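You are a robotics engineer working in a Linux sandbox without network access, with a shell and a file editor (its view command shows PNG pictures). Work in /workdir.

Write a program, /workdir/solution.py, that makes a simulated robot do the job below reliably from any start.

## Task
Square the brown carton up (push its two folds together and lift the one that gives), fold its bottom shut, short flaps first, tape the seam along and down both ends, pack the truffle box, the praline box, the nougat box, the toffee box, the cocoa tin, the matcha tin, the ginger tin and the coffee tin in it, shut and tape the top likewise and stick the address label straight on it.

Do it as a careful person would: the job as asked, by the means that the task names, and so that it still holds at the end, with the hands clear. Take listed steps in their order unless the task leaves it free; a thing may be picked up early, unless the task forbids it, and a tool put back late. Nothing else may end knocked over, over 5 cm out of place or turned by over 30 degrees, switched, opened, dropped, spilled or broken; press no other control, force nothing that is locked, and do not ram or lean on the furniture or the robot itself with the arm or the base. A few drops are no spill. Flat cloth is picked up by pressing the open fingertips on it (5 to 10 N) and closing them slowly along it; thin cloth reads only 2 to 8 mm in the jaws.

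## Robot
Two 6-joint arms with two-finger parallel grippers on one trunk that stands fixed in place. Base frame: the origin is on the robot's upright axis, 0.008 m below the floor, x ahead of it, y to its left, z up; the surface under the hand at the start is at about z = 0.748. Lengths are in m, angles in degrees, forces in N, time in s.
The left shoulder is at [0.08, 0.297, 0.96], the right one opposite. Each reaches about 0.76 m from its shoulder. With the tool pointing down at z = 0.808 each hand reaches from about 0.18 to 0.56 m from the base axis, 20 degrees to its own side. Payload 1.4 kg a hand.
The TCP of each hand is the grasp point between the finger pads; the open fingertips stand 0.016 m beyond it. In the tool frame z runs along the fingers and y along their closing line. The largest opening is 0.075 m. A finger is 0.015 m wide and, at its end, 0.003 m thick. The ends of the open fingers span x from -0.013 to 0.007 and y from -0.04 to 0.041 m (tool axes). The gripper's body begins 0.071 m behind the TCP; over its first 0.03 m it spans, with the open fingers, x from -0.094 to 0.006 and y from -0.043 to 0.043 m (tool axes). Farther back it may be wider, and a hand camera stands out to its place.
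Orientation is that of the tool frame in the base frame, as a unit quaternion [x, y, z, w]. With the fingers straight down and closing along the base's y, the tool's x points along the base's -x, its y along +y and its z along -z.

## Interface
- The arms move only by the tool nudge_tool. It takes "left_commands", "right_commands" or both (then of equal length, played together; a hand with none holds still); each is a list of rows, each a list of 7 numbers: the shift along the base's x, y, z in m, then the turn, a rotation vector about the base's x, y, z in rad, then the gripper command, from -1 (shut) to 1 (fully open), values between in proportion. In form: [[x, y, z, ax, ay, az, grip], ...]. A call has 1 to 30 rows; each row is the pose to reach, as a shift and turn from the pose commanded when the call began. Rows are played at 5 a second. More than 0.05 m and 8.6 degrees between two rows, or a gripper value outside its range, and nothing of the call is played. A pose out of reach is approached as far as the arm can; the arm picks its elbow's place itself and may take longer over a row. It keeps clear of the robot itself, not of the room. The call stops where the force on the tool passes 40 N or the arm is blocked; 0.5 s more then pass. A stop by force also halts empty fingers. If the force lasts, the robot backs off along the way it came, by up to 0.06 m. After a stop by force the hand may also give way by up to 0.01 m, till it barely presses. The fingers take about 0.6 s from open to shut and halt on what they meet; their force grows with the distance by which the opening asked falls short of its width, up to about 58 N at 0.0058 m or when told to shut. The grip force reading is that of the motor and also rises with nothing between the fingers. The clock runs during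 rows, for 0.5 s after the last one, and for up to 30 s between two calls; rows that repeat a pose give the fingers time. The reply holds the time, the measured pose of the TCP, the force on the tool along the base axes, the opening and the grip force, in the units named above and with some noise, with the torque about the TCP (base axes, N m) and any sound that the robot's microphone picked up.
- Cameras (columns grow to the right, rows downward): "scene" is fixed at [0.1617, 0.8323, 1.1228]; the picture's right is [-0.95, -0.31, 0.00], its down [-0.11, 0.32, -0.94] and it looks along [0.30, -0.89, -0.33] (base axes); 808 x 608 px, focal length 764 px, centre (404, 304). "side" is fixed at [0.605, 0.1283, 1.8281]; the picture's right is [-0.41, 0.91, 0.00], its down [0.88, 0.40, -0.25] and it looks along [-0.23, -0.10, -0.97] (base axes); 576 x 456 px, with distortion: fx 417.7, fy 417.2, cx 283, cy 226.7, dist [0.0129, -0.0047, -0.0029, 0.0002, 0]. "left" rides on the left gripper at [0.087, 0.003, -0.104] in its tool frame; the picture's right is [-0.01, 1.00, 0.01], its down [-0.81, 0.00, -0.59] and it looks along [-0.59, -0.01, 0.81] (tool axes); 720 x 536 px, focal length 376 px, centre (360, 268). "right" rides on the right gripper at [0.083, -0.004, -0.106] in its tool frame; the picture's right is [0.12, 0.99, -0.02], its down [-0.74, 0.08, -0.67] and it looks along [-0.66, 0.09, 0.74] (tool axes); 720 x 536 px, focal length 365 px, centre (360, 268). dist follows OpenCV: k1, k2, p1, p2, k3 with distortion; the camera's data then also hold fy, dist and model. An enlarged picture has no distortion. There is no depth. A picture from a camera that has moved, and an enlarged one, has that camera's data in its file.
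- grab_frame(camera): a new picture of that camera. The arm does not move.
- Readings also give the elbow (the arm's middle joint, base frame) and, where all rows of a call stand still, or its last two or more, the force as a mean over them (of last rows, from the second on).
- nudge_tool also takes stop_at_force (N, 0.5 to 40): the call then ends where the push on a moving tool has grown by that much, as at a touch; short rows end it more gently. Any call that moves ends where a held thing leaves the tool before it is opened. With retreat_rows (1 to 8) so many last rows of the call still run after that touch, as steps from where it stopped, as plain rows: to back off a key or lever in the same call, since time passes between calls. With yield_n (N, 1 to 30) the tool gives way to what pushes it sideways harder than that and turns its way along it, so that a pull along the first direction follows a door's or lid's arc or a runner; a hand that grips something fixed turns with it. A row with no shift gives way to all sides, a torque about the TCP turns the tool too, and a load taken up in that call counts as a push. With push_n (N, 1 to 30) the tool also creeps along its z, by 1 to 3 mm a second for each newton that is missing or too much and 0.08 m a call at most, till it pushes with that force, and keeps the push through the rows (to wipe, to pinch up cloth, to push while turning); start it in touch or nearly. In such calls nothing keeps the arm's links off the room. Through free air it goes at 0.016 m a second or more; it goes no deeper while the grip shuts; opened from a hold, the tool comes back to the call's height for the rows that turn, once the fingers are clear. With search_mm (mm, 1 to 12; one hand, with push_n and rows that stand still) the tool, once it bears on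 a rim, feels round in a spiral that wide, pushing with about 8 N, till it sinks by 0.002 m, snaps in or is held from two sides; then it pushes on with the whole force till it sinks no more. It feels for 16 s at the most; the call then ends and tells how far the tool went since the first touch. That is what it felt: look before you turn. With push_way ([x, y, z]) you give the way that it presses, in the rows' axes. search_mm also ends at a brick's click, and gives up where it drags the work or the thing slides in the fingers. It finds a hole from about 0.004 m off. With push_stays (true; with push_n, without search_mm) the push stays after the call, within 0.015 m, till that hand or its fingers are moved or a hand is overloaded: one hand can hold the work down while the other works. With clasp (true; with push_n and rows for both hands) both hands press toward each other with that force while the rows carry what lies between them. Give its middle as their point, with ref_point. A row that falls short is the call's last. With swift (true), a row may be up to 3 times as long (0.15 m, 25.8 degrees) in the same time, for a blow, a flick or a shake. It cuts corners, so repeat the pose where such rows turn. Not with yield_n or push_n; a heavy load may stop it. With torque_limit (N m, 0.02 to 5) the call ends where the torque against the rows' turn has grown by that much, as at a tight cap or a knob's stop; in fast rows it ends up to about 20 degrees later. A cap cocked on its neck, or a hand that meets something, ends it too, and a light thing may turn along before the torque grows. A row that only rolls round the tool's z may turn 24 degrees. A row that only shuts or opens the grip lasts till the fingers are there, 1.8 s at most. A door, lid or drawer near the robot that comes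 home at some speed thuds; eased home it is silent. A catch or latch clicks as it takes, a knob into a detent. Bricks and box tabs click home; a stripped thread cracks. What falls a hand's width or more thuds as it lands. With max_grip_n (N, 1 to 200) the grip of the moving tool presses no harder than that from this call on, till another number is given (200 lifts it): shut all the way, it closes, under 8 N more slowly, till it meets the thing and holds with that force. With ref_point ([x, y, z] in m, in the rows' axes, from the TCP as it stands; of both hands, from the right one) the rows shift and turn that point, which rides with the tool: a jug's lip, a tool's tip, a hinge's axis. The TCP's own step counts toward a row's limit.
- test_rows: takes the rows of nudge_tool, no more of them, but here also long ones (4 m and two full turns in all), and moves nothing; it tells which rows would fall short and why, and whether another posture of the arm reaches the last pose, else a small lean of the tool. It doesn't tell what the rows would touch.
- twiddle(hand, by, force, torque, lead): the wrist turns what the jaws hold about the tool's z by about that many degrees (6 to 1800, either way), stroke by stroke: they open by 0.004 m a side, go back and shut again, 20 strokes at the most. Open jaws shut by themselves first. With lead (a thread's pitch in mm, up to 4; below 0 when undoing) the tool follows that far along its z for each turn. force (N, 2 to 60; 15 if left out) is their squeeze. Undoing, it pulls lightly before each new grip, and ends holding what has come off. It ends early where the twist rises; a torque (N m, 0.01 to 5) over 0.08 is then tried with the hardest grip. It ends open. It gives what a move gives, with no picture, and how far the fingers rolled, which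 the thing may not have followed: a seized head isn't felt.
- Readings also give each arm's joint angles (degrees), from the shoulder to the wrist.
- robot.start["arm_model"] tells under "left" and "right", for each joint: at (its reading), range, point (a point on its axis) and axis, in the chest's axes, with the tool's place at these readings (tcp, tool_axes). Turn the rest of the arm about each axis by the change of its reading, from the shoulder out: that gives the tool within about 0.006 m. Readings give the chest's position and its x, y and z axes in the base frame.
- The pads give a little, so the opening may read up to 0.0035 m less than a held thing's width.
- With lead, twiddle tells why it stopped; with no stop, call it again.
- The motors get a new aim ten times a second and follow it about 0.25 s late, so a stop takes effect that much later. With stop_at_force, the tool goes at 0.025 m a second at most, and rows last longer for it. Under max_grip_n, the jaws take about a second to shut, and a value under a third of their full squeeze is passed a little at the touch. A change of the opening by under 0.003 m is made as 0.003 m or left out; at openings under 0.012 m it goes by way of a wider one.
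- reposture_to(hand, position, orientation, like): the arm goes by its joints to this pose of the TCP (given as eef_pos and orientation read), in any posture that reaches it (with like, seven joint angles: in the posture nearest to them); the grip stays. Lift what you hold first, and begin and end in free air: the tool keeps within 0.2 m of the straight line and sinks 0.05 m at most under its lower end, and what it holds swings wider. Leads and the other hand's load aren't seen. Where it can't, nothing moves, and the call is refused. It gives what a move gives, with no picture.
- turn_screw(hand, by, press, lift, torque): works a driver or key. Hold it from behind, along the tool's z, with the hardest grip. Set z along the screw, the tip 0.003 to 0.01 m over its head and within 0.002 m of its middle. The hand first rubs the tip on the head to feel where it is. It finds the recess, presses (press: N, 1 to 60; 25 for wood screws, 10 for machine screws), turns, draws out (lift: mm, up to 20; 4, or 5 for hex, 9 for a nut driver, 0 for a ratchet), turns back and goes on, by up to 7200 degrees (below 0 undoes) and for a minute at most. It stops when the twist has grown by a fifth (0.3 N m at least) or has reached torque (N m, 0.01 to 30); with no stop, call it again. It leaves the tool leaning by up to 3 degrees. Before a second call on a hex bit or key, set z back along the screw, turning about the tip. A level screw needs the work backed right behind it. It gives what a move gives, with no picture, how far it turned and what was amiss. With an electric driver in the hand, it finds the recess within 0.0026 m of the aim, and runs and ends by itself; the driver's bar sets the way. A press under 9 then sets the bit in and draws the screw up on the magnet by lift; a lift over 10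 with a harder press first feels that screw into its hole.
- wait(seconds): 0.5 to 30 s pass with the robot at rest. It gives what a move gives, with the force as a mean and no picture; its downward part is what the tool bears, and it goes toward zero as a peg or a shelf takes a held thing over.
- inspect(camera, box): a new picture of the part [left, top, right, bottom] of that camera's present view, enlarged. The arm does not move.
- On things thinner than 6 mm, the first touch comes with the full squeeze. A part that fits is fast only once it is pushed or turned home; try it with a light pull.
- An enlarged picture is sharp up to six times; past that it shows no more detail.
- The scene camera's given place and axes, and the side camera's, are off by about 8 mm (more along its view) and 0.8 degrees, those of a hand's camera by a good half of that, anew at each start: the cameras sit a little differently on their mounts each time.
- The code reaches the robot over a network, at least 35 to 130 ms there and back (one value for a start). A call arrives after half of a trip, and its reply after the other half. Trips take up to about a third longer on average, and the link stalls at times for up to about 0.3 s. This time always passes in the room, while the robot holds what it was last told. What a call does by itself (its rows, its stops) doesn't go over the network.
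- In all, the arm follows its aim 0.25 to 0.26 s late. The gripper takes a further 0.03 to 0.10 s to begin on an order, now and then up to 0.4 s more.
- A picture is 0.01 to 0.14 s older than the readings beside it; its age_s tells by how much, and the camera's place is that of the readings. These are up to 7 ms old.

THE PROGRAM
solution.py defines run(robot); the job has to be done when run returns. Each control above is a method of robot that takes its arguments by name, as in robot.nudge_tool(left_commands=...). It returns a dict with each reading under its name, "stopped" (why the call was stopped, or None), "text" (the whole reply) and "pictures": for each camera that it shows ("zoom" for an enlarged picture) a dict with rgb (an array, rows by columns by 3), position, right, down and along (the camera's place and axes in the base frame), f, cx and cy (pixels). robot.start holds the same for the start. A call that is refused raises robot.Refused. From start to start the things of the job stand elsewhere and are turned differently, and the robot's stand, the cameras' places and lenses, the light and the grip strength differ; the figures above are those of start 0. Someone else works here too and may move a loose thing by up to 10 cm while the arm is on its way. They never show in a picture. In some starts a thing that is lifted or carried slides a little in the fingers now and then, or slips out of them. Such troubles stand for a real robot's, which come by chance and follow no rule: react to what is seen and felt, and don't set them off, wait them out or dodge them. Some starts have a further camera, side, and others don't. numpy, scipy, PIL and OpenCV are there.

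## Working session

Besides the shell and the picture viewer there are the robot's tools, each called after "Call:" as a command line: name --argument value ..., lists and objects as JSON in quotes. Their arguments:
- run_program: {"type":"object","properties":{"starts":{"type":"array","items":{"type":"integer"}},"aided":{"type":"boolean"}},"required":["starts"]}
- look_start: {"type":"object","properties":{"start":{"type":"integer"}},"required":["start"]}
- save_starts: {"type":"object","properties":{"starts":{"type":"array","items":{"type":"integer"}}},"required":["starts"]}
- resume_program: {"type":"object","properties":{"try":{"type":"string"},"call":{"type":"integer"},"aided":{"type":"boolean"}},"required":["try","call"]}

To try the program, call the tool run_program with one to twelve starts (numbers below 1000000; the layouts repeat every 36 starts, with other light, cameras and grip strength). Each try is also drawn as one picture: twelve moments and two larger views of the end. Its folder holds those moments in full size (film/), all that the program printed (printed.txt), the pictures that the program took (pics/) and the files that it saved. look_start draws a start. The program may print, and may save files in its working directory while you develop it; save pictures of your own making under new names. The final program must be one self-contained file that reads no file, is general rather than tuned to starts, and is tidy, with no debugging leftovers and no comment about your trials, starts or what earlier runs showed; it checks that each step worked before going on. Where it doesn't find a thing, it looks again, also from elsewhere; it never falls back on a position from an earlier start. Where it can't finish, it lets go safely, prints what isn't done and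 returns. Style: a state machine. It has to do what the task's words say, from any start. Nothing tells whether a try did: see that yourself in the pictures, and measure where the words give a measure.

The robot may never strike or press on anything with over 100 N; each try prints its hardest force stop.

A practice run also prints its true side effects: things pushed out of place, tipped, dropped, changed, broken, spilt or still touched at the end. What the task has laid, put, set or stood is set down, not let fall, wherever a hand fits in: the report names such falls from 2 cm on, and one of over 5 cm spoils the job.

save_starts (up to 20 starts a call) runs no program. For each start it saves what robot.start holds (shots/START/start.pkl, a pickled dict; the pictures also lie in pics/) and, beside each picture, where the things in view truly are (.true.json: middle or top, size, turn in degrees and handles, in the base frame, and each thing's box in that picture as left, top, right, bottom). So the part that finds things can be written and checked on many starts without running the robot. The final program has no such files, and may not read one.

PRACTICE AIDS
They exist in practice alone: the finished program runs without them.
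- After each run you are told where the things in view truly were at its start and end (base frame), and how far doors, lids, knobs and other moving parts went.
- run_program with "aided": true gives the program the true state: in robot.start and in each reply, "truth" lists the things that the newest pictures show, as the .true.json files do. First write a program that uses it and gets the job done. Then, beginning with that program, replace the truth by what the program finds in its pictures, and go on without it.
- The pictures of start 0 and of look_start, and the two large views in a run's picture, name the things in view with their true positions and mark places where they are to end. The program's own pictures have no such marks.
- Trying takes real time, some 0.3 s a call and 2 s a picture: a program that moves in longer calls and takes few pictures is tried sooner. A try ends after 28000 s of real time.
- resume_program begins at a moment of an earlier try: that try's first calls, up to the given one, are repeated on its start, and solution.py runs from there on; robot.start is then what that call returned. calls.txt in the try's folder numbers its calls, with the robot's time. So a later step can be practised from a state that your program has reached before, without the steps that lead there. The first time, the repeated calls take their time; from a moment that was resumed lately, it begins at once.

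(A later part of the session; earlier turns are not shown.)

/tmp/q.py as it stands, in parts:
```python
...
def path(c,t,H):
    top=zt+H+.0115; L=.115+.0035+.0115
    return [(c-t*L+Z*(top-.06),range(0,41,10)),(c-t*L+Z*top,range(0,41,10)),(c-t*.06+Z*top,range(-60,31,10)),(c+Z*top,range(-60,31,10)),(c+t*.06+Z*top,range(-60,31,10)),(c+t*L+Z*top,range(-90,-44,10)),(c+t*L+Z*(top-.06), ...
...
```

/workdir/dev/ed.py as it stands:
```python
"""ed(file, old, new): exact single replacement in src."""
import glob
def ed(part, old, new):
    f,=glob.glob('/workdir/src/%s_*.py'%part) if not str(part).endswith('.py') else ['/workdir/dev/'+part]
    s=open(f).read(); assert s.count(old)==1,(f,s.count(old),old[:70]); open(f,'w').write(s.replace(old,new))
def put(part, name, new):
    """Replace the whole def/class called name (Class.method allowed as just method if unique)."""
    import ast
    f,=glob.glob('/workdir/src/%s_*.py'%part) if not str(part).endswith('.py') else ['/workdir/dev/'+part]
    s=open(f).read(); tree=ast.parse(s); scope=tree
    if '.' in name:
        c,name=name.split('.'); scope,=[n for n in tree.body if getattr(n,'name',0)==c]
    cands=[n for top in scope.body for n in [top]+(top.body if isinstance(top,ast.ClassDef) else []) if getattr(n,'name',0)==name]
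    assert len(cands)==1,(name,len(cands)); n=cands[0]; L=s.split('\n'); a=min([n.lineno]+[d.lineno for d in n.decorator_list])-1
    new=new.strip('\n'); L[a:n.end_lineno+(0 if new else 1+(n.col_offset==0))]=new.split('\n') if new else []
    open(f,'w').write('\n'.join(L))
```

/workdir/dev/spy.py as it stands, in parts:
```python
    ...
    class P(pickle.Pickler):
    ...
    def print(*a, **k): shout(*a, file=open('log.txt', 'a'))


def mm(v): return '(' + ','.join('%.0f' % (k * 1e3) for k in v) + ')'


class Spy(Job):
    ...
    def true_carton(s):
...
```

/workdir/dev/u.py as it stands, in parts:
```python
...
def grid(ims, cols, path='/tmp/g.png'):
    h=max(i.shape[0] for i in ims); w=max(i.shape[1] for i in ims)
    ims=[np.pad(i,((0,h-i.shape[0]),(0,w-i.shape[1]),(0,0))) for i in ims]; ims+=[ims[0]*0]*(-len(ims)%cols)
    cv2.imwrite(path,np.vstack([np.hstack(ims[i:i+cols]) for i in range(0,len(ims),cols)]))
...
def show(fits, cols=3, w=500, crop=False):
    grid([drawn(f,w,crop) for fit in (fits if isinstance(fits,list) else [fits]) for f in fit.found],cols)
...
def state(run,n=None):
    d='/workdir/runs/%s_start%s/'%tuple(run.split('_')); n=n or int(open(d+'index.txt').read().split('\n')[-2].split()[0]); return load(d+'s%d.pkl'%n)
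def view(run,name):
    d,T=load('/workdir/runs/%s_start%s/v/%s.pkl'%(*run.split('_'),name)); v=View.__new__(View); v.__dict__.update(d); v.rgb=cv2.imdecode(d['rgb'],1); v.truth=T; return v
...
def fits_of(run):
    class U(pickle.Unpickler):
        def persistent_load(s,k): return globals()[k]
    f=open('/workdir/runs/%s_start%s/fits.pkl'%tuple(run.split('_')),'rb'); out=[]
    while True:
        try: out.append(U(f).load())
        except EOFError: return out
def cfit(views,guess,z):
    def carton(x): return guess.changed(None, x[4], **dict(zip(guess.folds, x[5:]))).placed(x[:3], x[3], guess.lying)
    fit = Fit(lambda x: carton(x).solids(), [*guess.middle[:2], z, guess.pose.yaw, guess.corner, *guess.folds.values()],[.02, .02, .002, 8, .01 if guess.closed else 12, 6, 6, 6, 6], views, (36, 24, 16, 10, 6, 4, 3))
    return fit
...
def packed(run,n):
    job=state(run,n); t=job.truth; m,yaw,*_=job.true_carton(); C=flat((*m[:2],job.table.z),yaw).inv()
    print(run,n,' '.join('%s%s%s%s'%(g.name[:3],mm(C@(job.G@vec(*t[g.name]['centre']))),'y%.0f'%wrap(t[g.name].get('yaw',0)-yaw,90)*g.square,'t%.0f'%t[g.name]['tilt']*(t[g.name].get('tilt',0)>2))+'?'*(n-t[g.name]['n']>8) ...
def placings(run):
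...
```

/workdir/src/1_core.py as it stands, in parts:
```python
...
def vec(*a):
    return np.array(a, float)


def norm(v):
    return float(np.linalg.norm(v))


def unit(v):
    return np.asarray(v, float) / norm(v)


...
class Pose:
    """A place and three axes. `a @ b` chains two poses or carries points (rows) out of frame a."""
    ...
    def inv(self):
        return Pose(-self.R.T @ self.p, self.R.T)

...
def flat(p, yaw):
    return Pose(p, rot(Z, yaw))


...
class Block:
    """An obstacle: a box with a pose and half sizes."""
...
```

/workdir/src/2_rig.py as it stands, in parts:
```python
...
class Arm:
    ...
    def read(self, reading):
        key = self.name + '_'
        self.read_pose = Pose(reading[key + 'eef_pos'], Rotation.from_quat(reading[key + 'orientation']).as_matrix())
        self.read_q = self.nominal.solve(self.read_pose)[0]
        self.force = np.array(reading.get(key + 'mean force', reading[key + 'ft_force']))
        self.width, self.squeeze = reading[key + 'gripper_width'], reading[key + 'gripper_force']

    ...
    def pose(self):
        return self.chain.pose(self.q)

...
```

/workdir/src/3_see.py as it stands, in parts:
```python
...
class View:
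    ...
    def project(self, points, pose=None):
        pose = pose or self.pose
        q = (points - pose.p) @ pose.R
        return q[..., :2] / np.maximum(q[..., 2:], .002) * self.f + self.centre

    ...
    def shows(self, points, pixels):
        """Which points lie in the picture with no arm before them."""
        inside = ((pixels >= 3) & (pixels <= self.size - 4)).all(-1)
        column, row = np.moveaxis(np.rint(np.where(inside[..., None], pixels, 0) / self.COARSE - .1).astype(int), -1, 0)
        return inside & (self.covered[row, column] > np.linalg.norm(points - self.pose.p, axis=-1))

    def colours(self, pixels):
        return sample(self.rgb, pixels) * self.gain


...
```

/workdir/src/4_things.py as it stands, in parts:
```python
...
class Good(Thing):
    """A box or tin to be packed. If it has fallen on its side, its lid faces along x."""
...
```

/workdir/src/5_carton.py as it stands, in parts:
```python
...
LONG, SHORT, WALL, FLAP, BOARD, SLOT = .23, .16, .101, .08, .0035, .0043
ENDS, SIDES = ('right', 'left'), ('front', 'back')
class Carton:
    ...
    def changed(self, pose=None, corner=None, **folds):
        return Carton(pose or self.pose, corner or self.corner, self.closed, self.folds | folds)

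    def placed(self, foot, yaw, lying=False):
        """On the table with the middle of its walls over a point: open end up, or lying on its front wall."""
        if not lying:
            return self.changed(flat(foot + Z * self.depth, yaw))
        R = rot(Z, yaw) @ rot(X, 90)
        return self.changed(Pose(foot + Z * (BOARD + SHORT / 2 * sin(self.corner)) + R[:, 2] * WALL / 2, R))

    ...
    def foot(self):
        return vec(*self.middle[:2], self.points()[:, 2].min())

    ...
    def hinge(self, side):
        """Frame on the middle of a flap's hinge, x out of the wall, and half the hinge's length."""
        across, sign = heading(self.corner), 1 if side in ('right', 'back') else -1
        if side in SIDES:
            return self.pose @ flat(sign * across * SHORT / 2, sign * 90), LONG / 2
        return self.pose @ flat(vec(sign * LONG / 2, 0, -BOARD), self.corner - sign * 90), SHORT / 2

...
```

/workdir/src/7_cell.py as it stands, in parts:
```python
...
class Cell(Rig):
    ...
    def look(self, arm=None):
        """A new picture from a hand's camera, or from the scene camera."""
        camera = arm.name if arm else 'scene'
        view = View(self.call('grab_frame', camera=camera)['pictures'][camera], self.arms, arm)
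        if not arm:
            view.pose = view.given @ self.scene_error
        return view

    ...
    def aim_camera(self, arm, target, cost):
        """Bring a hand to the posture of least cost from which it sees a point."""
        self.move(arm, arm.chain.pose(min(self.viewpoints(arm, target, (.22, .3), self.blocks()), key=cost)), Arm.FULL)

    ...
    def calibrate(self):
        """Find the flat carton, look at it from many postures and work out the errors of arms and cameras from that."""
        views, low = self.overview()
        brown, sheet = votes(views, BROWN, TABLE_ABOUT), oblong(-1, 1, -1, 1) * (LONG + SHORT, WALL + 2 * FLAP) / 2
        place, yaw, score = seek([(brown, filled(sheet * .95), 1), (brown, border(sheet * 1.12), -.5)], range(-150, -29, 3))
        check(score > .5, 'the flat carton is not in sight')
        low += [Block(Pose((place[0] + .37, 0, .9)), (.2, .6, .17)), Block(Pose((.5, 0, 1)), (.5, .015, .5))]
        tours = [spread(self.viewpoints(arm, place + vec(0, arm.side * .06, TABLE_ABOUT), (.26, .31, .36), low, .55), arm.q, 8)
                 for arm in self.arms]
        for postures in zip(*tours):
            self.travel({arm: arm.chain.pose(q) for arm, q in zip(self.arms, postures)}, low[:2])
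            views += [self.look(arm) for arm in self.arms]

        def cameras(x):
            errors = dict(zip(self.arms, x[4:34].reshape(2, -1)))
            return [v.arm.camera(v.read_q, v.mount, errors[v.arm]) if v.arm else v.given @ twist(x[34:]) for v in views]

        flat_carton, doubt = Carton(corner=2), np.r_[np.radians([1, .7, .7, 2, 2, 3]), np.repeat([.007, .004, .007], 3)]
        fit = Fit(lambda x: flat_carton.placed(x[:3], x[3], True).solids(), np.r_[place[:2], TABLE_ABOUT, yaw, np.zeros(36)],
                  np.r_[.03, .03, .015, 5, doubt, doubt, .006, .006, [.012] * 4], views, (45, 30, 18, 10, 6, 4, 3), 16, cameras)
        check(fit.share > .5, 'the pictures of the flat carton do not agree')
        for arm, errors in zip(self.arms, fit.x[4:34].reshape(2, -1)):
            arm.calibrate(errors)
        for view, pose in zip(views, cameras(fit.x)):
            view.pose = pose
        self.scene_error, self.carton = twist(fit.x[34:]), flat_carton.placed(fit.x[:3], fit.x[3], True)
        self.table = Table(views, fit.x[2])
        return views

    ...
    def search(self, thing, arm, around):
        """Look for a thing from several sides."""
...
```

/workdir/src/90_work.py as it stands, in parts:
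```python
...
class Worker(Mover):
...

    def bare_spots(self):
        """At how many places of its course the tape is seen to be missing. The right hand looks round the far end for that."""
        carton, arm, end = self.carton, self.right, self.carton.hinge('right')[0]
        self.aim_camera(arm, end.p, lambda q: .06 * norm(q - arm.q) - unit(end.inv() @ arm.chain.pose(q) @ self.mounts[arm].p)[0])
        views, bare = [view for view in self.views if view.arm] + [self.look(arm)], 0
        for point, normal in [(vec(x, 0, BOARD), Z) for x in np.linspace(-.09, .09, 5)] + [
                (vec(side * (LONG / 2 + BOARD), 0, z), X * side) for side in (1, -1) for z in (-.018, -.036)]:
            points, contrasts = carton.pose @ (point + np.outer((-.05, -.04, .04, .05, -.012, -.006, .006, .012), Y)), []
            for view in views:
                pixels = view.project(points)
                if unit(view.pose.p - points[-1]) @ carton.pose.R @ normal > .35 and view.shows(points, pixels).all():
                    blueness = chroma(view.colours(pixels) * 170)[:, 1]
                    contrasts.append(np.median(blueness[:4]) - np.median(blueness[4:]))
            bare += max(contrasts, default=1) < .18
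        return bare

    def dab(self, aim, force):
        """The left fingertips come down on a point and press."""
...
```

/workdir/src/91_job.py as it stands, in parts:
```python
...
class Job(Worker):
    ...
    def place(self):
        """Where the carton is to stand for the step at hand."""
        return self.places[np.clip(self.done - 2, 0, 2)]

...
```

```bash
cd /workdir; dev/q <<'E'
from ed import *
ed(7,"Block(Pose((.5, 0, 1)), (.5, .015, .5))]","Block(Pose((.5, place[1] * .7, 1)), (.5, .015, .5))]")
E
grep -n "bare" runs/0[78]*/log.txt | cut -c6-; sed -n 1,110p src/3_see.py
```

```text
076_start10/log.txt:43:  #316 bare 6 facing 0.31
076_start10/log.txt:50:  #377 bare 0 facing 0.32
076_start10/log.txt:105:  #903 bare 1 facing 0.36
076_start10/log.txt:118:  #937 bare 1 facing 0.48
076_start10/log.txt:128:  #953 bare 1 facing 0.49
076_start10/log.txt:135:  #1015 bare 0 facing 0.49
076_start15/log.txt:40:  #334 bare 0 facing 0.45
076_start2/log.txt:38:  #332 bare 0 facing 0.27
076_start2/log.txt:123:  #908 bare 2 facing 0.43
076_start4/log.txt:40:  #348 bare 0 facing 0.33
076_start4/log.txt:105:  #873 bare 0 facing 0.21
083_start0/log.txt:38:  #328 bare 2 facing 0.52
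083_start0/log.txt:45:  #389 bare 2 facing 0.52
083_start0/log.txt:52:  #451 bare 2 facing 0.52
083_start1/log.txt:33:  #308 bare 0 facing 0.55
083_start12/log.txt:34:  #318 bare 2 facing 0.45
083_start12/log.txt:40:  #379 bare 2 facing 0.45
083_start12/log.txt:46:  #441 bare 2 facing 0.45
083_start12/log.txt:111:  #1021 bare 2 facing 0.44
083_start12/log.txt:117:  #1080 bare 1 facing 0.45
083_start12/log.txt:127:  #1095 bare 2 facing 0.44
083_start12/log.txt:137:  #1110 bare 2 facing 0.44
083_start12/log.txt:147:  #1125 bare 2 facing 0.44
083_start12/log.txt:157:  #1140 bare 2 facing 0.44
083_start13/log.txt:40:  #336 bare 0 facing 0.55
083_start13/log.txt:97:  #880 bare 2 facing 0.47
083_start13/log.txt:108:  #940 bare 2 facing 0.45
083_start13/log.txt:119:  #1003 bare 2 facing 0.40
083_start13/log.txt:127:  #1078 bare 0 facing 0.45
083_start5/log.txt:37:  #306 bare 0 facing 0.53
083_start5/log.txt:91:  #800 bare 3 facing 0.39
083_start5/log.txt:98:  #867 bare 1 facing 0.40
083_start5/log.txt:105:  #931 bare 1 facing 0.40
083_start5/log.txt:112:  #996 bare 1 facing 0.40
083_start6/log.txt:42:  #322 bare 0 facing 0.48
083_start8/log.txt:41:  #366 bare 0 facing 0.51


# ---------------------------------------------------------------- pictures

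def chroma(rgb):
    logs = np.log(rgb + 6)
    return np.stack([logs[..., 0] - logs[..., 1], logs[..., 2] - logs[..., 1]], -1)


def sample(image, pixels):
    rows = pixels.reshape(len(pixels), -1, 2).astype(np.float32)
    return cv2.remap(image, rows, None, cv2.INTER_LINEAR, borderMode=cv2.BORDER_REPLICATE).reshape(pixels.shape[:-1] + image.shape[2:])


class Colour:
    """Ranges of hue (degrees), of strength (0 to 1) and of lightness (the table's is 1)."""

    def __init__(self, hue=None, strength=(-1, 2), light=(-1, 9)):
        self.hue, self.strength, self.light = hue, strength, light

    def likeness(self, rgb):
        """1 for this colour, -1 for another, 0 where it is too dark to tell."""
        hue, strength, light = np.moveaxis(cv2.cvtColor(rgb.reshape(len(rgb), -1, 3), cv2.COLOR_RGB2HSV).reshape(rgb.shape), -1, 0)
        alike = np.minimum(np.minimum(strength - self.strength[0], self.strength[1] - strength) / .06,
                           np.minimum(light - self.light[0], self.light[1] - light) / .06)
        if self.hue is None:
            return np.clip(alike, -1, 1)
        alike = np.minimum(alike, ((self.hue[1] - self.hue[0]) / 2 - np.abs(wrap(hue - sum(self.hue) / 2))) / 4)
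        return np.clip(alike, -1, 1) * np.clip((light - .15) / .15, np.where(alike > 0, .4, 0), 1).astype(np.float32)


BROWN, RED, AMBER = Colour((20, 52), (.22, 2)), Colour((-8, 16), (.55, 2)), Colour((24, 44), (.58, 2))
NAVY, DARK = Colour((195, 235), (.12, 2), (-1, .8)), Colour(light=(-1, .55))
WHITE, CREAM = Colour(None, (-1, .15), (1.1, 9)), Colour(None, (-1, .3), (1.1, 9))


class View:
    """A picture, balanced on the grey table, and its camera (x right, y down, z along)."""
    COARSE = 6

    def __init__(self, data, arms, arm=None):
        rgb, self.f, self.centre = np.asarray(data['rgb'], np.uint8), data['f'], vec(data['cx'], data['cy']) - .5
        if data.get('dist') is not None:
            K, plain = (np.array([[self.f, 0, self.centre[0]], [0, fy, self.centre[1]], [0, 0, 1]]) for fy in (data['fy'], self.f))
            rgb = cv2.undistort(rgb, K, np.array(data['dist']), None, plain)
        self.rgb, self.size = cv2.GaussianBlur(rgb, (0, 0), .7), vec(*rgb.shape[1::-1])
        self.given = self.pose = Pose(data['position'], frame(data['along'], vec(*data['right'])))
        self.arm, self.doubt = arm, np.repeat([.0015, .004], 3)
        if arm:
            self.read_q, self.mount = arm.read_q, arm.read_pose.inv() @ self.given
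            self.pose = arm.camera(self.read_q, self.mount)
        self.gain, self.covered = self.balance(), self.cover(arms)

    def balance(self):
        few = self.rgb[::self.COARSE, ::self.COARSE].reshape(-1, 3).astype(np.float32)
        few = few[(few.max(1) < 250) & (few.max(1) > .5 * np.percentile(few.max(1), 85))]
        tints, grey, white = chroma(few), np.zeros(2), 170
        for width in (.25, .12, .06, .04):
            near = np.linalg.norm(tints - grey, axis=1) < width
            if near.sum() > 150:
                grey, white = np.median(tints[near], 0), np.median(few[near, 1])
        return (np.exp([-grey[0], 0, -grey[1]]) / white).astype(np.float32)

    def lattice(self):
        return np.stack(np.meshgrid(*(np.arange(0, n, self.COARSE) for n in self.size)), -1)

    def cover(self, arms):
        """A coarse picture of how far along each ray an arm is met."""
        rays = self.rays(self.lattice()).astype(np.float32)
        rays /= np.linalg.norm(rays, axis=2, keepdims=True)
        covered = np.full(rays.shape[:2], 9, np.float32)
        for arm in arms:
            centres, radii = arm.chain.balls(arm.q, arm.hand())
            for centre, radius in zip(centres[0] - self.pose.p, radii + (.002 if arm is self.arm else .006)):
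                far = norm(centre)
                if centre @ self.pose.R[:, 2] > .04 and far > radius:
                    np.minimum(covered, far, covered, where=rays @ centre.astype(np.float32) > math.sqrt(far ** 2 - radius ** 2))
        return covered

    def project(self, points, pose=None):
        pose = pose or self.pose
        q = (points - pose.p) @ pose.R
        return q[..., :2] / np.maximum(q[..., 2:], .002) * self.f + self.centre

    def rays(self, pixels, pose=None):
        flat_rays = (pixels - self.centre) / self.f
        return np.concatenate([flat_rays, np.ones_like(flat_rays[..., :1])], -1) @ (pose or self.pose).R.T

    def shows(self, points, pixels):
        """Which points lie in the picture with no arm before them."""
        inside = ((pixels >= 3) & (pixels <= self.size - 4)).all(-1)
        column, row = np.moveaxis(np.rint(np.where(inside[..., None], pixels, 0) / self.COARSE - .1).astype(int), -1, 0)
        return inside & (self.covered[row, column] > np.linalg.norm(points - self.pose.p, axis=-1))

    def colours(self, pixels):
        return sample(self.rgb, pixels) * self.gain


# ---------------------------------------------------------------- seeking things on the table

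CELL = .005
CELLS = np.moveaxis(np.mgrid[20:220, -180:160, :1][..., 0], 0, -1) * CELL


def votes(views, colour, height):
    """A map of the table: how much the pictures agree on this colour at this height."""
    points, total, count = CELLS + Z * height, 0, .5
    for view in views:
        pixels = view.project(points)
        seen = view.shows(points, pixels)
```

```bash
cd /workdir; cat >> dev/u.py <<'E'
def tape_checks(pat):
    import re
    for f in sorted(glob.glob('/workdir/runs/%s/log.txt'%pat)):
        run=f.split('/')[-2].replace('_start','_')
        for m in re.finditer(r'#(\d+) bare (\d+)',open(f).read()):
            n=int(m[1]); job=state(run,n); yield run,n,int(m[2]),job,[v for v in job.views if v.arm]+[view(run,'%dr'%n)]
def end_patch(job,views,side,px=1100):
    c=job.carton; y,z=np.meshgrid(np.arange(-.07,.07,1/px),np.arange(.005,-.07,-1/px)); P=c.pose@np.column_stack([np.full(y.size,side*(LONG/2+BOARD)),y.ravel(),z.ravel()])
    v=max(views,key=lambda v:unit(v.pose.p-P.mean(0))@c.pose.R[:,0]*side)
    return np.clip(v.colours(v.project(P).reshape(*y.shape,2))*170,0,255).astype(np.uint8)[:,:,::-1].copy()
E
dev/q <<'E'
from u import *
ims=[]
for run,n,b,job,V in tape_checks('0[78][36]*'):
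    im=np.hstack([end_patch(job,V,s) for s in (-1,1)]); cv2.putText(im,'%s #%d b%d'%(run,n,b),(2,78),0,.4,(0,255,255),1); ims.append(np.pad(im,((0,3),(0,6),(0,0))))
grid(ims,4)
E
```

```text
(no output)
```

View /tmp/g.png

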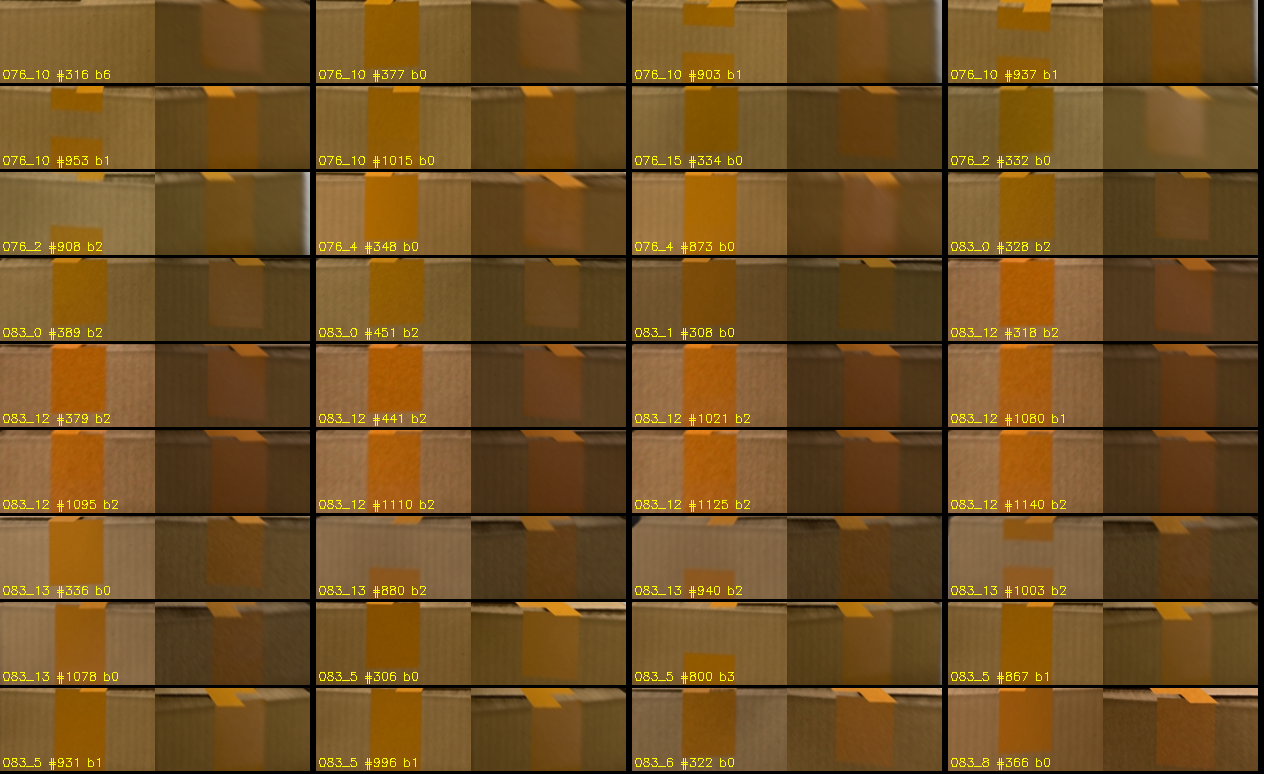

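```bash
cd /workdir; dev/q <<'E'
from u import *
for run,n,b,job,views in tape_checks('0[78][36]*'):
    carton=job.carton; out=[]
    for point, normal in [(vec(x, 0, BOARD), Z) for x in np.linspace(-.09, .09, 5)] + [(vec(side * (LONG / 2 + BOARD), 0, z), X * side) for side in (1, -1) for z in (-.018, -.036)]:
        points, C = carton.pose @ (point + np.outer((-.048, -.043, -.038, -.01, 0, .01, .038, .043, .048), Y)), []
        for view_ in views:
            pixels = view_.project(points)
            if unit(view_.pose.p - points[4]) @ carton.pose.R @ normal > .35 and view_.shows(points, pixels).all():
                a,m,c=np.log(view_.colours(pixels).reshape(3,3,3).mean(1)+.035)
                C.append(min(norm(m-a),norm(m-c),norm(m-(a+c)/2)))
        out.append('%3.0f'%(max(C)*100) if C else '  -')
    print('%-7s%5d'%(run,n),min(out[:5]),'|',*out[5:],end='\n' if n%1==0 else '')
E
```

```text
076_10   316  10 |   -   -   4   2
076_10   377  89 |   -   - 195 206
076_10   903  84 |   -   -  63   5
076_10   937 116 |  51  43 197   8
076_10   953 113 |  49  39  35  11
076_10  1015 116 |  47  40 217 208
076_15   334  96 |  44  47 211 199
076_2    332  79 |   -   - 173 173
076_2    908  75 |  28  26   3   5
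076_4    348  71 |   -   - 201 200
076_4    873  95 |   -   - 181 182
083_0    328  62 |  18  19 166 142
083_0    389  61 |  20  22 165 132
083_0    451  63 |  17  22 181 143
083_1    308  62 |  29  29 101  93
083_12   318   - |  21  19 214 172
083_12   379   - |  20  16 220 198
083_12   441   - |  22  20 214 211
083_12  1021  89 |  21  22 139 134
083_12  1080  93 |  21  23 131 133
083_12  1095  97 |  22  23 133 130
083_12  1110  93 |  22  23 148 134
083_12  1125  90 |  22  22 140 128
083_12  1140  95 |  20  25 140 143
083_13   336  59 |  40  38 136 136
083_13   880  68 |  32  33   6  10
083_13   940  64 |  38  28   3   7
083_13  1003  58 |  24  20  15   4
083_13  1078  80 |  31  27 133 114
083_5    306  25 |  35  35 190 183
083_5    800  99 |  20   -   1   1
083_5    867  95 |  17  20 214 215
083_5    931  95 |  16  21 219 211
083_5    996  95 |  17  20 207 215
083_6    322  73 |  32  29 141 147
083_8    366  81 |  28  26 103 103
```

```bash
cd /workdir; dev/q <<'E'
from ed import *
put(90,'bare_spots','''
    def bare_spots(self):
        """At how many places of its course the tape is seen to be missing. The right hand looks round the far end for that."""
        carton, arm, end = self.carton, self.right, self.carton.hinge('right')[0]
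        self.aim_camera(arm, end.p, lambda q: .06 * norm(q - arm.q) - unit(end.inv() @ arm.chain.pose(q) @ self.mounts[arm].p)[0])
        views, bare = [view for view in self.views if view.arm] + [self.look(arm)], 0
        for point, normal, least in [(vec(x, 0, BOARD), Z, .17) for x in np.linspace(-.09, .09, 5)] + [
                (vec(side * (LONG / 2 + BOARD), 0, z), X * side, least) for side, least in ((1, .09), (-1, .2)) for z in (-.018, -.036)]:
            points, contrasts = carton.pose @ (point + np.outer((-.048, -.043, -.038, -.01, 0, .01, .038, .043, .048), Y)), []
            for view in views:
                pixels = view.project(points)
                if unit(view.pose.p - points[4]) @ carton.pose.R @ normal > .35 and view.shows(points, pixels).all():
                    before, middle, behind = np.log(view.colours(pixels).reshape(3, 3, 3).mean(1) + .035)
                    contrasts.append(min(norm(middle - card) for card in (before, behind, (before + behind) / 2)))
            bare += max(contrasts, default=1) < least
        return bare
''')
E
dev/q <<'E'
from u import *
import re
for f in sorted(glob.glob('/workdir/runs/0[78][36]*/log.txt')):
    run=f.split('/')[-2].replace('_start','_'); m=re.search(r'= pack -> stand #(\d+)',open(f).read())
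    if m:
        try: placings(run); packed(run,int(m[1]))
        except Exception as e: print(run,e)
E
```

```text
073_0 -33:tip-29 cart+2 grip-2 =-27 | -33:tip-28 cart+0 grip-3 =-29 | +33:tip30 cart+1 grip+3 =33 | +33:tip29 cart-7 grip+7 =27 | -33:tip-29 cart+1 grip-2 =-28 | +33:tip30 cart-6 grip+5 =27
073_0 'Box' object has no attribute 'lying'
076_10 -33:tip-30 cart+1 grip-2 =-28 | -33:tip-29 cart-0 grip-3 =-31 | +33:tip31 cart-2 grip+1 =27 | +33:tip30 cart-2 grip+3 =28 | -33:tip-29 cart-0 grip-3 =-28 | +33:tip30 cart-2 grip+2 =27
076_10 'Box' object has no attribute 'lying'
076_2 -33:tip-30 cart+1 grip-1 =-28 | -33:tip-29 cart-0 grip-3 =-30 | +33:tip30 cart-1 grip+5 =32 | +33:tip30 cart-3 grip+3 =28 | -33:tip-29 cart+0 grip-4 =-31 | +33:tip31 cart-2 grip+5 =30
076_2 'Box' object has no attribute 'lying'
076_4 -33:tip-29 cart+3 grip-4 =-27 | -33:tip-30 cart-1 grip-2 =-30 | +33:tip30 cart+7 grip+2 =39 | +33:tip29 cart+0 grip+1 =28 | -33:tip-29 cart+3 grip-3 =-27 | +33:tip30 cart+0 grip+1 =27
076_4 'Box' object has no attribute 'lying'
083_0 -33:tip-30 cart+2 grip-1 =-27 | -33:tip-29 cart+1 grip-5 =-31 | +33:tip31 cart+3 grip+5 =38 | +33:tip30 cart-0 grip+2 =28 | -33:tip-29 cart+0 grip-3 =-29 | +33:tip31 cart-0 grip+5 =31
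083_0 755 tru(25,-57,24)y-1t6 pra(-30,-55,25)y-1t8 nou(-26,55,24)y1t6 tof(43,55,25)y-4 coc(-29,0,25)t8 mat(-0,-41,60) gin(31,1,25)t8 cof(2,38,61)t3
083_1 -33:tip-29 cart+2 grip-0 =-25 | -33:tip-29 cart+1 grip-1 =-26 | +33:tip30 cart+0 grip-1 =26 | +33:tip30 cart-0 grip-0 =28 | -33:tip-30 cart+1 grip-1 =-28 | +33:tip30 cart-0 grip-4 =24
083_1 633 tru(26,57,25)y0t7 pra(-25,57,24)y0t6 nou(24,-57,24)y0t6 tof(-26,-57,25)y0t7 coc(3,41,61) mat(0,-39,61) gin(-28,-0,25)t7 cof(24,3,25)t6
083_12 -33:tip-29 cart+7 grip-4 =-24 | -33:tip-29 cart+3 grip-3 =-27 | +33:tip31 cart+6 grip+7 =42 | +33:tip29 cart-1 grip+7 =31 | -33:tip-29 cart+7 grip-5 =-21 | +33:tip30 cart+0 grip+6 =33
083_12 729 tru(48,53,25)y-9 pra(-22,55,24)y2t6 nou(-26,-56,24)y-0t7 tof(28,-57,24)y1t7 coc(5,41,61)t3 mat(-21,1,24)t6 gin(-2,-42,60) cof(33,3,25)t9
083_13 -33:tip-30 cart-29 grip-4 =-60 | -33:tip-30 cart+1 grip-2 =-28 | +33:tip30 cart-1 grip+3 =30 | +33:tip30 cart-3 grip+1 =26 | -33:tip-30 cart+2 grip-7 =-29 | +33:tip30 cart+0 grip+4 =30
083_13 682 tru(23,-56,25)y-3t6 pra(31,57,25)y0t9 nou(-26,-57,25)y-2t7 tof(-28,56,25)y0t7 coc(-29,1,26)t8 mat(2,42,61) gin(30,3,26)t8 cof(-1,-40,61)
083_5 -33:tip-30 cart+1 grip-1 =-28 | -33:tip-30 cart+1 grip-3 =-28 | +33:tip30 cart+0 grip+5 =31 | +33:tip30 cart+0 grip+2 =30 | -33:tip-30 cart+1 grip-5 =-31 | +33:tip30 cart+0 grip+4 =31
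083_5 603 tru(-27,57,24)y1t7 pra(-30,-56,25)y0t8 nou(31,55,25)y-2t8 tof(26,-57,24)y0t6 coc(-1,-39,60) mat(31,3,25)t8 gin(-31,-0,25)t8 cof(1,42,60)
083_6 -33:tip-29 cart+5 grip-4 =-27 | -33:tip-31 cart+2 grip-4 =-31 | +33:tip31 cart+4 grip+2 =35 | +33:tip29 cart-2 grip+2 =26 | -33:tip-29 cart+4 grip-5 =-28 | +33:tip30 cart-1 grip+4 =28
083_6 636 tru(-31,-57,25)y-0t9 pra(38,56,25)y-2t3 nou(25,-57,24)y-0t6 tof(-26,56,24)y2t6 coc(-3,-41,60) mat(28,1,25)t7 gin(-27,-1,25)t7 cof(2,40,60)
083_8 -33:tip-30 cart-0 grip-2 =-28 | -33:tip-30 cart-4 grip-2 =-36 | +33:tip30 cart-6 grip+5 =26 | +33:tip30 cart-5 grip+2 =24 | -33:tip-30 cart-4 grip-2 =-34 | +33:tip30 cart-4 grip+6 =28
083_8 664 tru(27,57,24)y-0t7 pra(-28,57,24)y-0t7 nou(-35,-56,25)y-2t10 tof(24,-57,24)y1t6 coc(3,-39,60) mat(28,-2,25)t7 gin(-2,38,60) cof(-33,0,25)t9
```

```bash
cd /workdir; sed -n 110,300p src/3_see.py
```

```text
        seen = view.shows(points, pixels)
        total, count = total + colour.likeness(view.colours(pixels)) * seen, count + seen
    return (total / count).astype(np.float32)


def seek(probes, yaws, allowed=True):
    """The place, turn and score at which probes (a map, points, a weight) add up to most."""
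    best = (None, 0, -np.inf)
    for yaw in yaws:
        score = 0
        for table, points, weight in probes:
            cells = np.rint(np.asarray(points)[:, :2] @ rot(Z, yaw)[:2, :2].T / CELL).astype(int)
            n = np.abs(cells).max()
            kernel = np.zeros((2 * n + 1, 2 * n + 1), np.float32)
            np.add.at(kernel, tuple(cells.T + n), weight / len(cells))
            score = score + cv2.filter2D(table, -1, kernel, borderType=cv2.BORDER_CONSTANT)
        score = np.where(allowed, score, -9)
        cell = np.unravel_index(score.argmax(), score.shape)
        if score[cell] > best[2]:
            best = (CELLS[cell], yaw, float(score[cell]))
    return best


def oblong(x0, x1, y0, y1):
    return np.array([(x0, y0), (x1, y0), (x1, y1), (x0, y1)])


def disc(x, y, radius, n=20):
    return np.array([(x + radius * cos(a), y + radius * sin(a)) for a in np.arange(n) * 360 / n])


def line(a, b):
    return np.linspace(a, b, int(math.dist(a, b) / CELL) + 1, endpoint=False)


def border(outline):
    """Points along an outline."""
    return np.vstack([line(a, b) for a, b in zip(outline, np.roll(outline, -1, 0))])


def filled(outline):
    """Points all over a convex outline."""
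    middle = outline.mean(0)
    return np.vstack([border(middle + (outline - middle) * s) for s in (.2, .4, .6, .8, 1)])


# ---------------------------------------------------------------- fitting shapes to pictures

class Solid:
    """A prism: a convex outline (anticlockwise in the pose's xy) between two heights. A fluted one has a cut edge on top."""

    def __init__(self, pose, outline, low, high, colour=None, fluted=False):
        self.n, self.colour, self.fluted = len(outline), colour, fluted
        corners = np.empty((2, self.n, 3))
        corners[..., :2], corners[0, :, 2], corners[1, :, 2] = outline, low, high
        self.corners, self.up = pose @ corners.reshape(-1, 3), pose.R[:, 2]

    @cached_property
    def faces(self):
        """Outward normals and offsets of the sides, then of the bottom and the top."""
        low = self.corners[:self.n]
        normals = np.cross(np.roll(low, -1, 0) - low, self.up)
        normals = np.vstack([normals / np.linalg.norm(normals, axis=1)[:, None], -self.up, self.up])
        return normals, (normals * np.vstack([low, low[0], self.corners[self.n]])).sum(1)

    def rim(self, eye):
        """Pairs of corners between a face that the eye sees and one that it doesn't."""
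        normals, offsets = self.faces
        seen, n = normals @ eye > offsets, self.n
        pairs = [(i, i + n) for i in range(n) if seen[i] != seen[i - 1]]
        return pairs + [(i + k * n, (i + 1) % n + k * n) for k in (0, 1) for i in range(n) if seen[i] != seen[n + k]]

    def met(self, eye, rays):
        """How far along each ray it is met (infinite for a miss)."""
        normals, offsets = self.faces
        slope = rays @ normals.T
        t = (offsets - normals @ eye) / np.where(np.abs(slope) < 1e-9, 1e-9, slope)
        enter, leave = np.where(slope < 0, t, 0).max(-1), np.where(slope < 0, np.inf, t).min(-1)
        return np.where(enter < leave, enter, np.inf)


class Marks:
    """Points on the outlines and cut edges of solids, as far as a camera sees them."""

    def __init__(self, solids, view, pose, step):
        self.solids, self.view = solids, view
        corners, first, lines = np.vstack([s.corners for s in solids]), 0, []
        for k, solid in enumerate(solids):
            if solid.colour:
                lines += [(first + i, first + i, first + j, first + j, k, 0) for i, j in solid.rim(pose.p)]
            if solid.fluted and unit(pose.p - solid.corners[4]) @ solid.up > .2:
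                lines.append((first + 4, first + 5, first + 6, first + 7, k, 1))
            first += len(solid.corners)
        lines = np.array(lines, int).reshape(-1, 6)
        p, q = corners[lines[:, :2]].mean(1), corners[lines[:, 2:4]].mean(1)
        length = np.linalg.norm(q - p, axis=1)
        counts = np.clip(length * view.f / np.linalg.norm((p + q) / 2 - pose.p, axis=1) / step + .5, 0, 40).astype(int)
        line = np.repeat(np.arange(len(lines)), counts)
        share = (np.arange(len(line)) - (np.cumsum(counts) - counts)[line] + .5) / counts[line]
        self.ends, self.weights = lines[line, :4], np.column_stack([1 - share, 1 - share, share, share]) / 2
        points, owners, fluted = self.points(corners), lines[line, 4], lines[line, 5] > 0
        pixels, depth = view.project(points, pose), (points - pose.p) @ pose.R[:, 2]
        along = view.project(points + ((q - p) / length[:, None])[line] * .001, pose) - pixels
        normals = along[:, ::-1] * (1, -1) / (np.linalg.norm(along, axis=1)[:, None] + 1e-9)
        inward = view.project(np.array([s.corners.mean(0) for s in solids])[owners] * .02 + points * .98, pose)
        normals *= np.where(((pixels - inward) * normals).sum(1) < 0, -1, 1)[:, None]
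        keep, rays = view.shows(points, pixels), view.rays(np.stack([pixels, pixels + normals * 1.2]), pose)
        for solid in solids:
            straight, beside = solid.met(pose.p, rays)
            alike = np.array([s.colour is solid.colour for s in solids])[owners]
            keep &= (straight > depth - .003) & (np.isinf(beside) | ~alike | fluted)
        self.ends, self.weights, self.pixels, self.normals, self.owners, self.fluted, self.depth = (
            k[keep] for k in (self.ends, self.weights, pixels, normals, owners, fluted, depth))

    def points(self, corners):
        return (corners[self.ends] * self.weights[..., None]).sum(1)

    def offsets(self, reach):
        """How far along each normal the picture has that edge, and how plainly (0 to 1)."""
        view, fluted, span = self.view, self.fluted, int(np.clip(reach / 2, 3, 8))
        steps = np.arange(-reach - span - 1, reach + span + 2)
        lines = self.pixels[:, None] + self.normals[:, None] * steps[:, None]
        rgb, response = view.colours(lines), np.zeros(lines.shape[:2], np.float32)
        kernel = np.sign(np.arange(span, -span - 1, -1.))[None] / (2 * span)
        for colour in {self.solids[k].colour for k in set(self.owners[~fluted])}:
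            mine = np.array([s.colour is colour for s in self.solids])[self.owners] & ~fluted
            response[mine] = cv2.filter2D(colour.likeness(rgb[mine]), -1, kernel) * 2 - .7
        if fluted.any():
            across = self.normals[fluted, None, None, ::-1] * (1, -1) * view.f / self.depth[fluted, None, None, None]
            band = view.colours(lines[fluted][:, :, None] + across * np.linspace(-.006, .006, 13)[:, None])
            light = band.max(-1)
            ripple = np.abs(np.diff(light, axis=2)).mean(2) / (light.mean(2) + .1) * (BROWN.likeness(band.mean(2)) > -.2)
            response[fluted] = np.tanh(cv2.GaussianBlur(ripple, (0, 1), 1.5) * 6) * 1.3 - .3
        i = (response - .3 * (steps / reach) ** 2 - 9 * (np.abs(steps) > reach)).argmax(1)
        rows, near = np.arange(len(i))[:, None], np.clip(i[:, None] + np.arange(-2, 3), 1, len(steps) - 2)
        slope = np.linalg.norm(np.diff(rgb, axis=1), axis=2)
        peak = np.where(fluted[:, None], response[rows, near], (slope[:, 1:] + slope[:, :-1])[rows, near - 1])
        peak = (peak - peak.min(1)[:, None]) ** 2 + 1e-9
        return (steps[near] * peak).sum(1) / peak.sum(1), np.clip(response[rows[:, 0], i] * 1.5, 0, 1)


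class Fit:
    """Adjusts a shape's numbers, and each camera within its doubt, until the shape's edges lie on the pictures'."""

    def __init__(self, shape, guess, doubt, views, reaches=(28, 18, 12, 8, 5, 4, 3), step=9, cameras=None):
        n, cameras = len(guess), cameras or (lambda x: [view.pose for view in views])
        start, doubt = np.r_[guess, np.zeros(6 * len(views))], np.concatenate([doubt] + [v.doubt for v in views])
        x = start.copy()
        for reach in reaches:
            solids, poses = shape(x[:n]), cameras(x[:n])
            corners = np.vstack([s.corners for s in solids])
            varied = [(np.vstack([s.corners for s in shape(y)]), cameras(y)) for y in x[:n] + np.diag(doubt[:n]) * .01]
            J, miss, trust, self.found = [np.zeros((0, len(x)))], [[]], [[]], []
            for k, view in enumerate(views):
                own = slice(n + 6 * k, n + 6 * k + 6)
                slip = twist(x[own])
                marks = Marks(solids, view, poses[k] @ slip, step)
                if not len(marks.pixels):
                    continue
                offset, plain = marks.offsets(reach)
                points, rows = marks.points(corners), np.zeros((len(offset), len(x)))
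                shifted = [view.project(marks.points(c), p[k] @ slip) for c, p in varied]
                shifted += [view.project(points, poses[k] @ twist(y)) for y in x[own] + np.diag(view.doubt) * .01]
                rows[:, np.r_[:n, own]] = (((np.array(shifted) - marks.pixels) * marks.normals).sum(2) * 100).T
                J, miss, trust = J + [rows], miss + [offset], trust + [plain]
                self.found.append((marks, offset, plain))
            J, miss, trust = np.vstack(J), np.concatenate(miss), np.concatenate(trust)
            change = np.zeros(len(x))
            for width in reach * np.array([1, .6, .4, .3, .25, .25]):
                weighed = J.T * (trust / (1 + ((miss - J @ change) / width) ** 2) ** 2 / (1 + width) ** 2 / 3)
                change = np.linalg.solve(weighed @ J + np.eye(len(x)), weighed @ miss + (start - x) / doubt)
            x += change * doubt
        agree = trust * (np.abs(miss - J @ change) < 1.5)
        self.x, self.count, self.share = x[:n], float(agree.sum()), float(agree.sum() / max(len(agree), 1))
        self.solids = shape(self.x)
        self.cameras = {view: pose @ twist(slip) for view, pose, slip in zip(views, cameras(self.x), x[n:].reshape(-1, 6))}

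    def overlap(self, colour):
        """1 if the shape has this colour all over and nothing right beside it has, else less by the share that differs."""
        wrong, area = 0, 0
        for view, pose in self.cameras.items():
            pixels = view.lattice()[::2, ::2]
            rays = view.rays(pixels, pose)
            far = np.min([solid.met(pose.p, rays) for solid in self.solids], 0) * np.linalg.norm(rays, axis=2)
            seen, inside, alike = view.covered[::2, ::2] > np.minimum(far, 2), np.isfinite(far), colour.likeness(view.colours(pixels))
            beside = (cv2.dilate(inside.astype(np.uint8), np.ones((7, 7))) > 0) & ~inside
            wrong, area = wrong + (seen & (inside & (alike < -.5) | beside & (alike > .6))).sum(), area + (seen & inside).sum()
        return (area - wrong) / (area + 5)
```

```bash
cd /workdir; cat >> dev/u.py <<'E'
def true_c(job,truth,guess):
    job.truth=truth; job.carton=guess; m,yaw,_,corner,f,_=job.true_carton(); return guess.changed(None,corner,**f).placed(vec(*m[:2],job.table.z),yaw,guess.lying)
E
dev/q <<'E'
from u import *
run='083_12'; job=state(run); shown=[]
for names,guess,z,G,truth,st in fits_of(run):
    if st!='pack': continue
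    V=[view(run,k) for k in names]; fit=cfit(V,guess,z); T=true_c(job,truth,guess); x=fit.x
    print(names[0],mm(T.pose.inv().R@(x[:3]-T.foot)),'%.1f'%(x[3]-T.pose.yaw),x[5:].round(),np.round(list(T.folds.values())),[len(m.pixels) for m,_,_ in fit.found],int(names[0][:-1])-truth['brown carton back wall']['n'],int(names[0][:-1])-truth['brown carton']['n'],mm(T.foot[:2]),'%.1f'%T.pose.yaw); shown.append(fit)
show(shown[2:4],3,450)
E
```

```text
506l (7,2,-0) 0.6 [ 2.  1.  2. -2.] [-1.  1.  1. -3.] [134, 67] -2 -2 (410,47) -119.6
535l (3,1,0) 0.5 [ 2. -0.  3. -3.] [-1.  1.  1. -3.] [144, 67] -2 -2 (410,47) -119.6
580l (6,1,0) 0.5 [ 2.  0.  2. -3.] [-1.  1.  1. -3.] [142, 71] -2 -2 (410,48) -119.6
608l (-1,3,-1) 0.7 [ 2. -0.  1. -2.] [-1.  1.  1. -3.] [150, 69] 3 -2 (410,48) -119.6
638l (7,3,-0) 0.6 [ 2.  1.  2. -2.] [-1.  1.  1. -3.] [140, 71] -2 -2 (410,48) -119.6
663l (0,3,-0) 0.8 [ 2.  1.  1. -1.] [-1.  1.  1. -3.] [150, 69] -2 -2 (410,48) -119.6
687l (3,2,0) 0.6 [ 1.  0.  3. -3.] [-1.  1.  1. -3.] [177, 69] -2 -2 (410,48) -119.6
711l (0,2,-0) 0.7 [-0.  3.  2. -3.] [-1.  1.  1. -3.] [213, 68] -2 -2 (410,48) -119.6
727l (3,-0,-0) 0.9 [ 2.  0.  1. -2.] [-1.  1. -0. -3.] [217, 197, 157] 2 -2 (410,48) -119.6
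```

View /tmp/g.png

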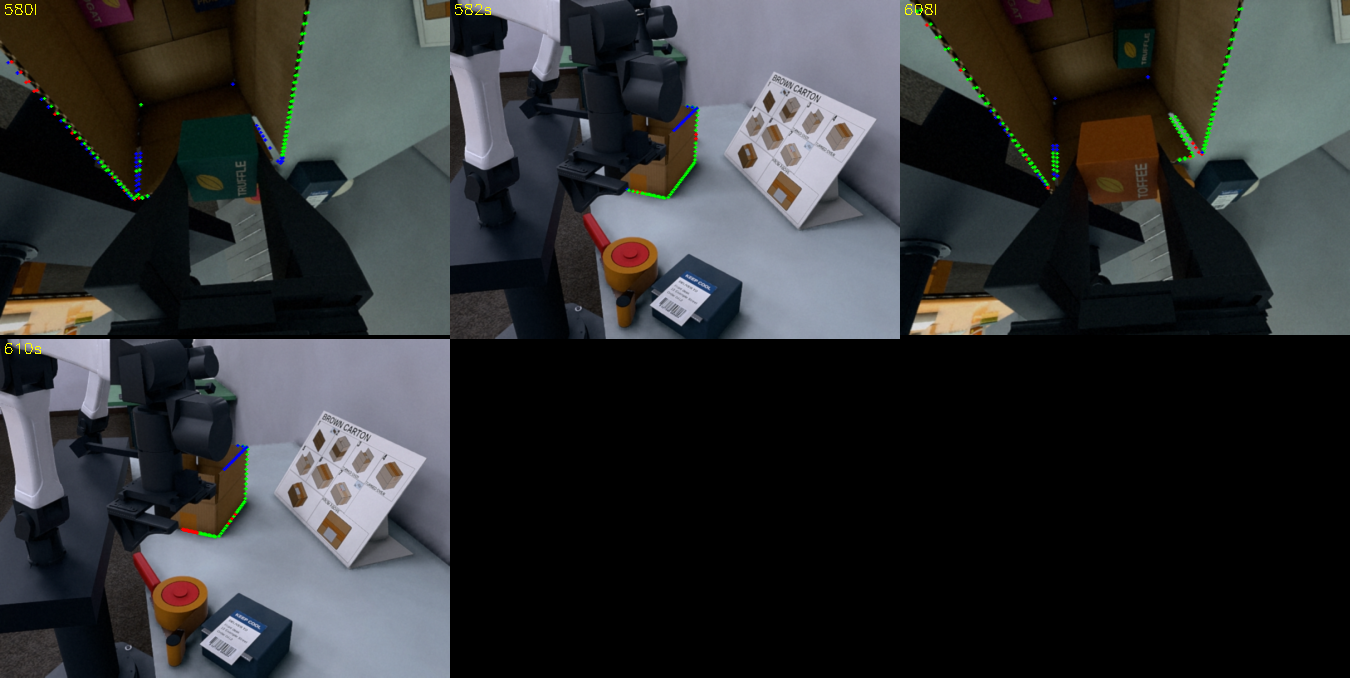

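```bash
cd /workdir; dev/q <<'E'
from u import *
import re
Good.lying=False
for f in sorted(glob.glob('/workdir/runs/0[78][36]*/log.txt')):
    run=f.split('/')[-2].replace('_start','_'); m=re.search(r'= set_up -> pack #(\d+)',open(f).read())
    if m and os.path.exists(f.replace('log.txt','fits.pkl')):
        job=state(run,int(m[1])); c=job.carton; F=fits_of(run); last=[k for k in F if k[5]=='pack']
        if not last: continue
        T=true_c(job,last[0][4],c); T2=true_c(job,last[-1][4],c)
        print(run,mm(T.pose.inv()@c.pose.p),'%.1f'%(c.pose.yaw-T.pose.yaw),'moved',mm(T.pose.inv()@T2.pose.p),'%.1f'%(T2.pose.yaw-T.pose.yaw))
E
```

```text
073_0 (3,0,-1) -0.0 moved (5,-21,0) -1.0
073_2 (3,1,-0) -0.6 moved (0,-19,0) -3.0
073_7 (0,-1,-0) 0.3 moved (46,-9,0) 1.0
076_10 (-1,0,-0) -0.0 moved (0,0,0) 0.0
076_2 (3,0,-0) -1.1 moved (0,-3,0) -1.0
076_4 (3,2,-1) -0.0 moved (0,-2,0) 0.0
083_0 (3,0,-0) -0.1 moved (0,-1,0) 1.0
083_1 (3,-0,-1) 0.3 moved (0,0,0) 0.0
083_12 (4,0,0) 0.6 moved (-1,-1,0) 0.0
083_13 (-29,-105,-0) -0.2 moved (-31,-103,0) 0.0
083_5 (4,1,-0) 0.8 moved (-0,-1,0) 1.0
083_6 (3,2,-0) 0.1 moved (-0,-1,0) 0.0
083_8 (-4,-1,1) 0.5 moved (-2,-0,0) -1.0
```

```bash
cd /workdir; dev/q <<'E'
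from u import *
import re
Good.lying=False
for f in sorted(glob.glob('/workdir/runs/083*/log.txt'))+sorted(glob.glob('/workdir/runs/076*/log.txt')):
    run=f.split('/')[-2].replace('_start','_'); m=re.search(r'= pack -> stand #(\d+)',open(f).read())
    if m:
        n=int(m[1]); job=state(run,n); mid,yaw,_,_,_,near=job.true_carton(); C=flat(mid,yaw).inv()
        W=[(l.split()[0],l.split()[3][0],re.search(r' w(\d+)',l)[1],l.split(' f')[-1].split()[0]) for l in open(f.replace('log','trace')) if 'fold.crease' in l and int(l.split()[0][1:])>n]
        print(run,[mm(C@(job.G@vec(*near[k]['pivot']))) for k in ENDS],[W[i] for i in (4,10) if i<len(W)])
E
```

```text
083_0 ['(117,-0,47)', '(-117,0,47)'] [('#838', 'r', '31', '133/68/-0/-3?'), ('#865', 'r', '13', '78/160/-0/-3')]
083_1 ['(117,-0,46)', '(-117,0,46)'] []
083_12 ['(118,1,47)', '(-116,-1,47)'] [('#797', 'r', '33', '133/72/-0/-3?'), ('#814', 'r', '11', '78/165/-0/-3?')]
083_13 ['(116,1,47)', '(-118,-0,47)'] [('#753', 'r', '10', '165/73/-0/-1?'), ('#770', 'r', '11', '96/165/-0/-1')]
083_5 ['(117,-1,47)', '(-117,1,47)'] [('#672', 'r', '12', '162/66/-0/-3?'), ('#691', 'r', '10', '94/166/-0/-3?')]
083_6 ['(117,-0,47)', '(-117,-1,47)'] [('#705', 'r', '26', '133/68/-1/-3?'), ('#720', 'r', '12', '77/158/-1/-3?')]
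083_8 ['(117,0,47)', '(-117,-1,47)'] [('#735', 'r', '10', '165/69/-1/-1?'), ('#750', 'r', '30', '97/133/-1/-1?')]
076_10 ['(117,-0,46)', '(-117,1,46)'] [('#776', 'r', '10', '172/73/0/-3?'), ('#793', 'r', '11', '101/166/0/-3?')]
076_2 ['(117,2,47)', '(-117,-1,47)'] [('#744', 'r', '11', '164/69/-1/-2?'), ('#759', 'r', '12', '96/163/-1/-2?')]
076_4 ['(116,1,47)', '(-118,-0,47)'] [('#728', 'r', '32', '133/70/-0/-3?'), ('#747', 'r', '11', '80/165/-0/-3?')]
```

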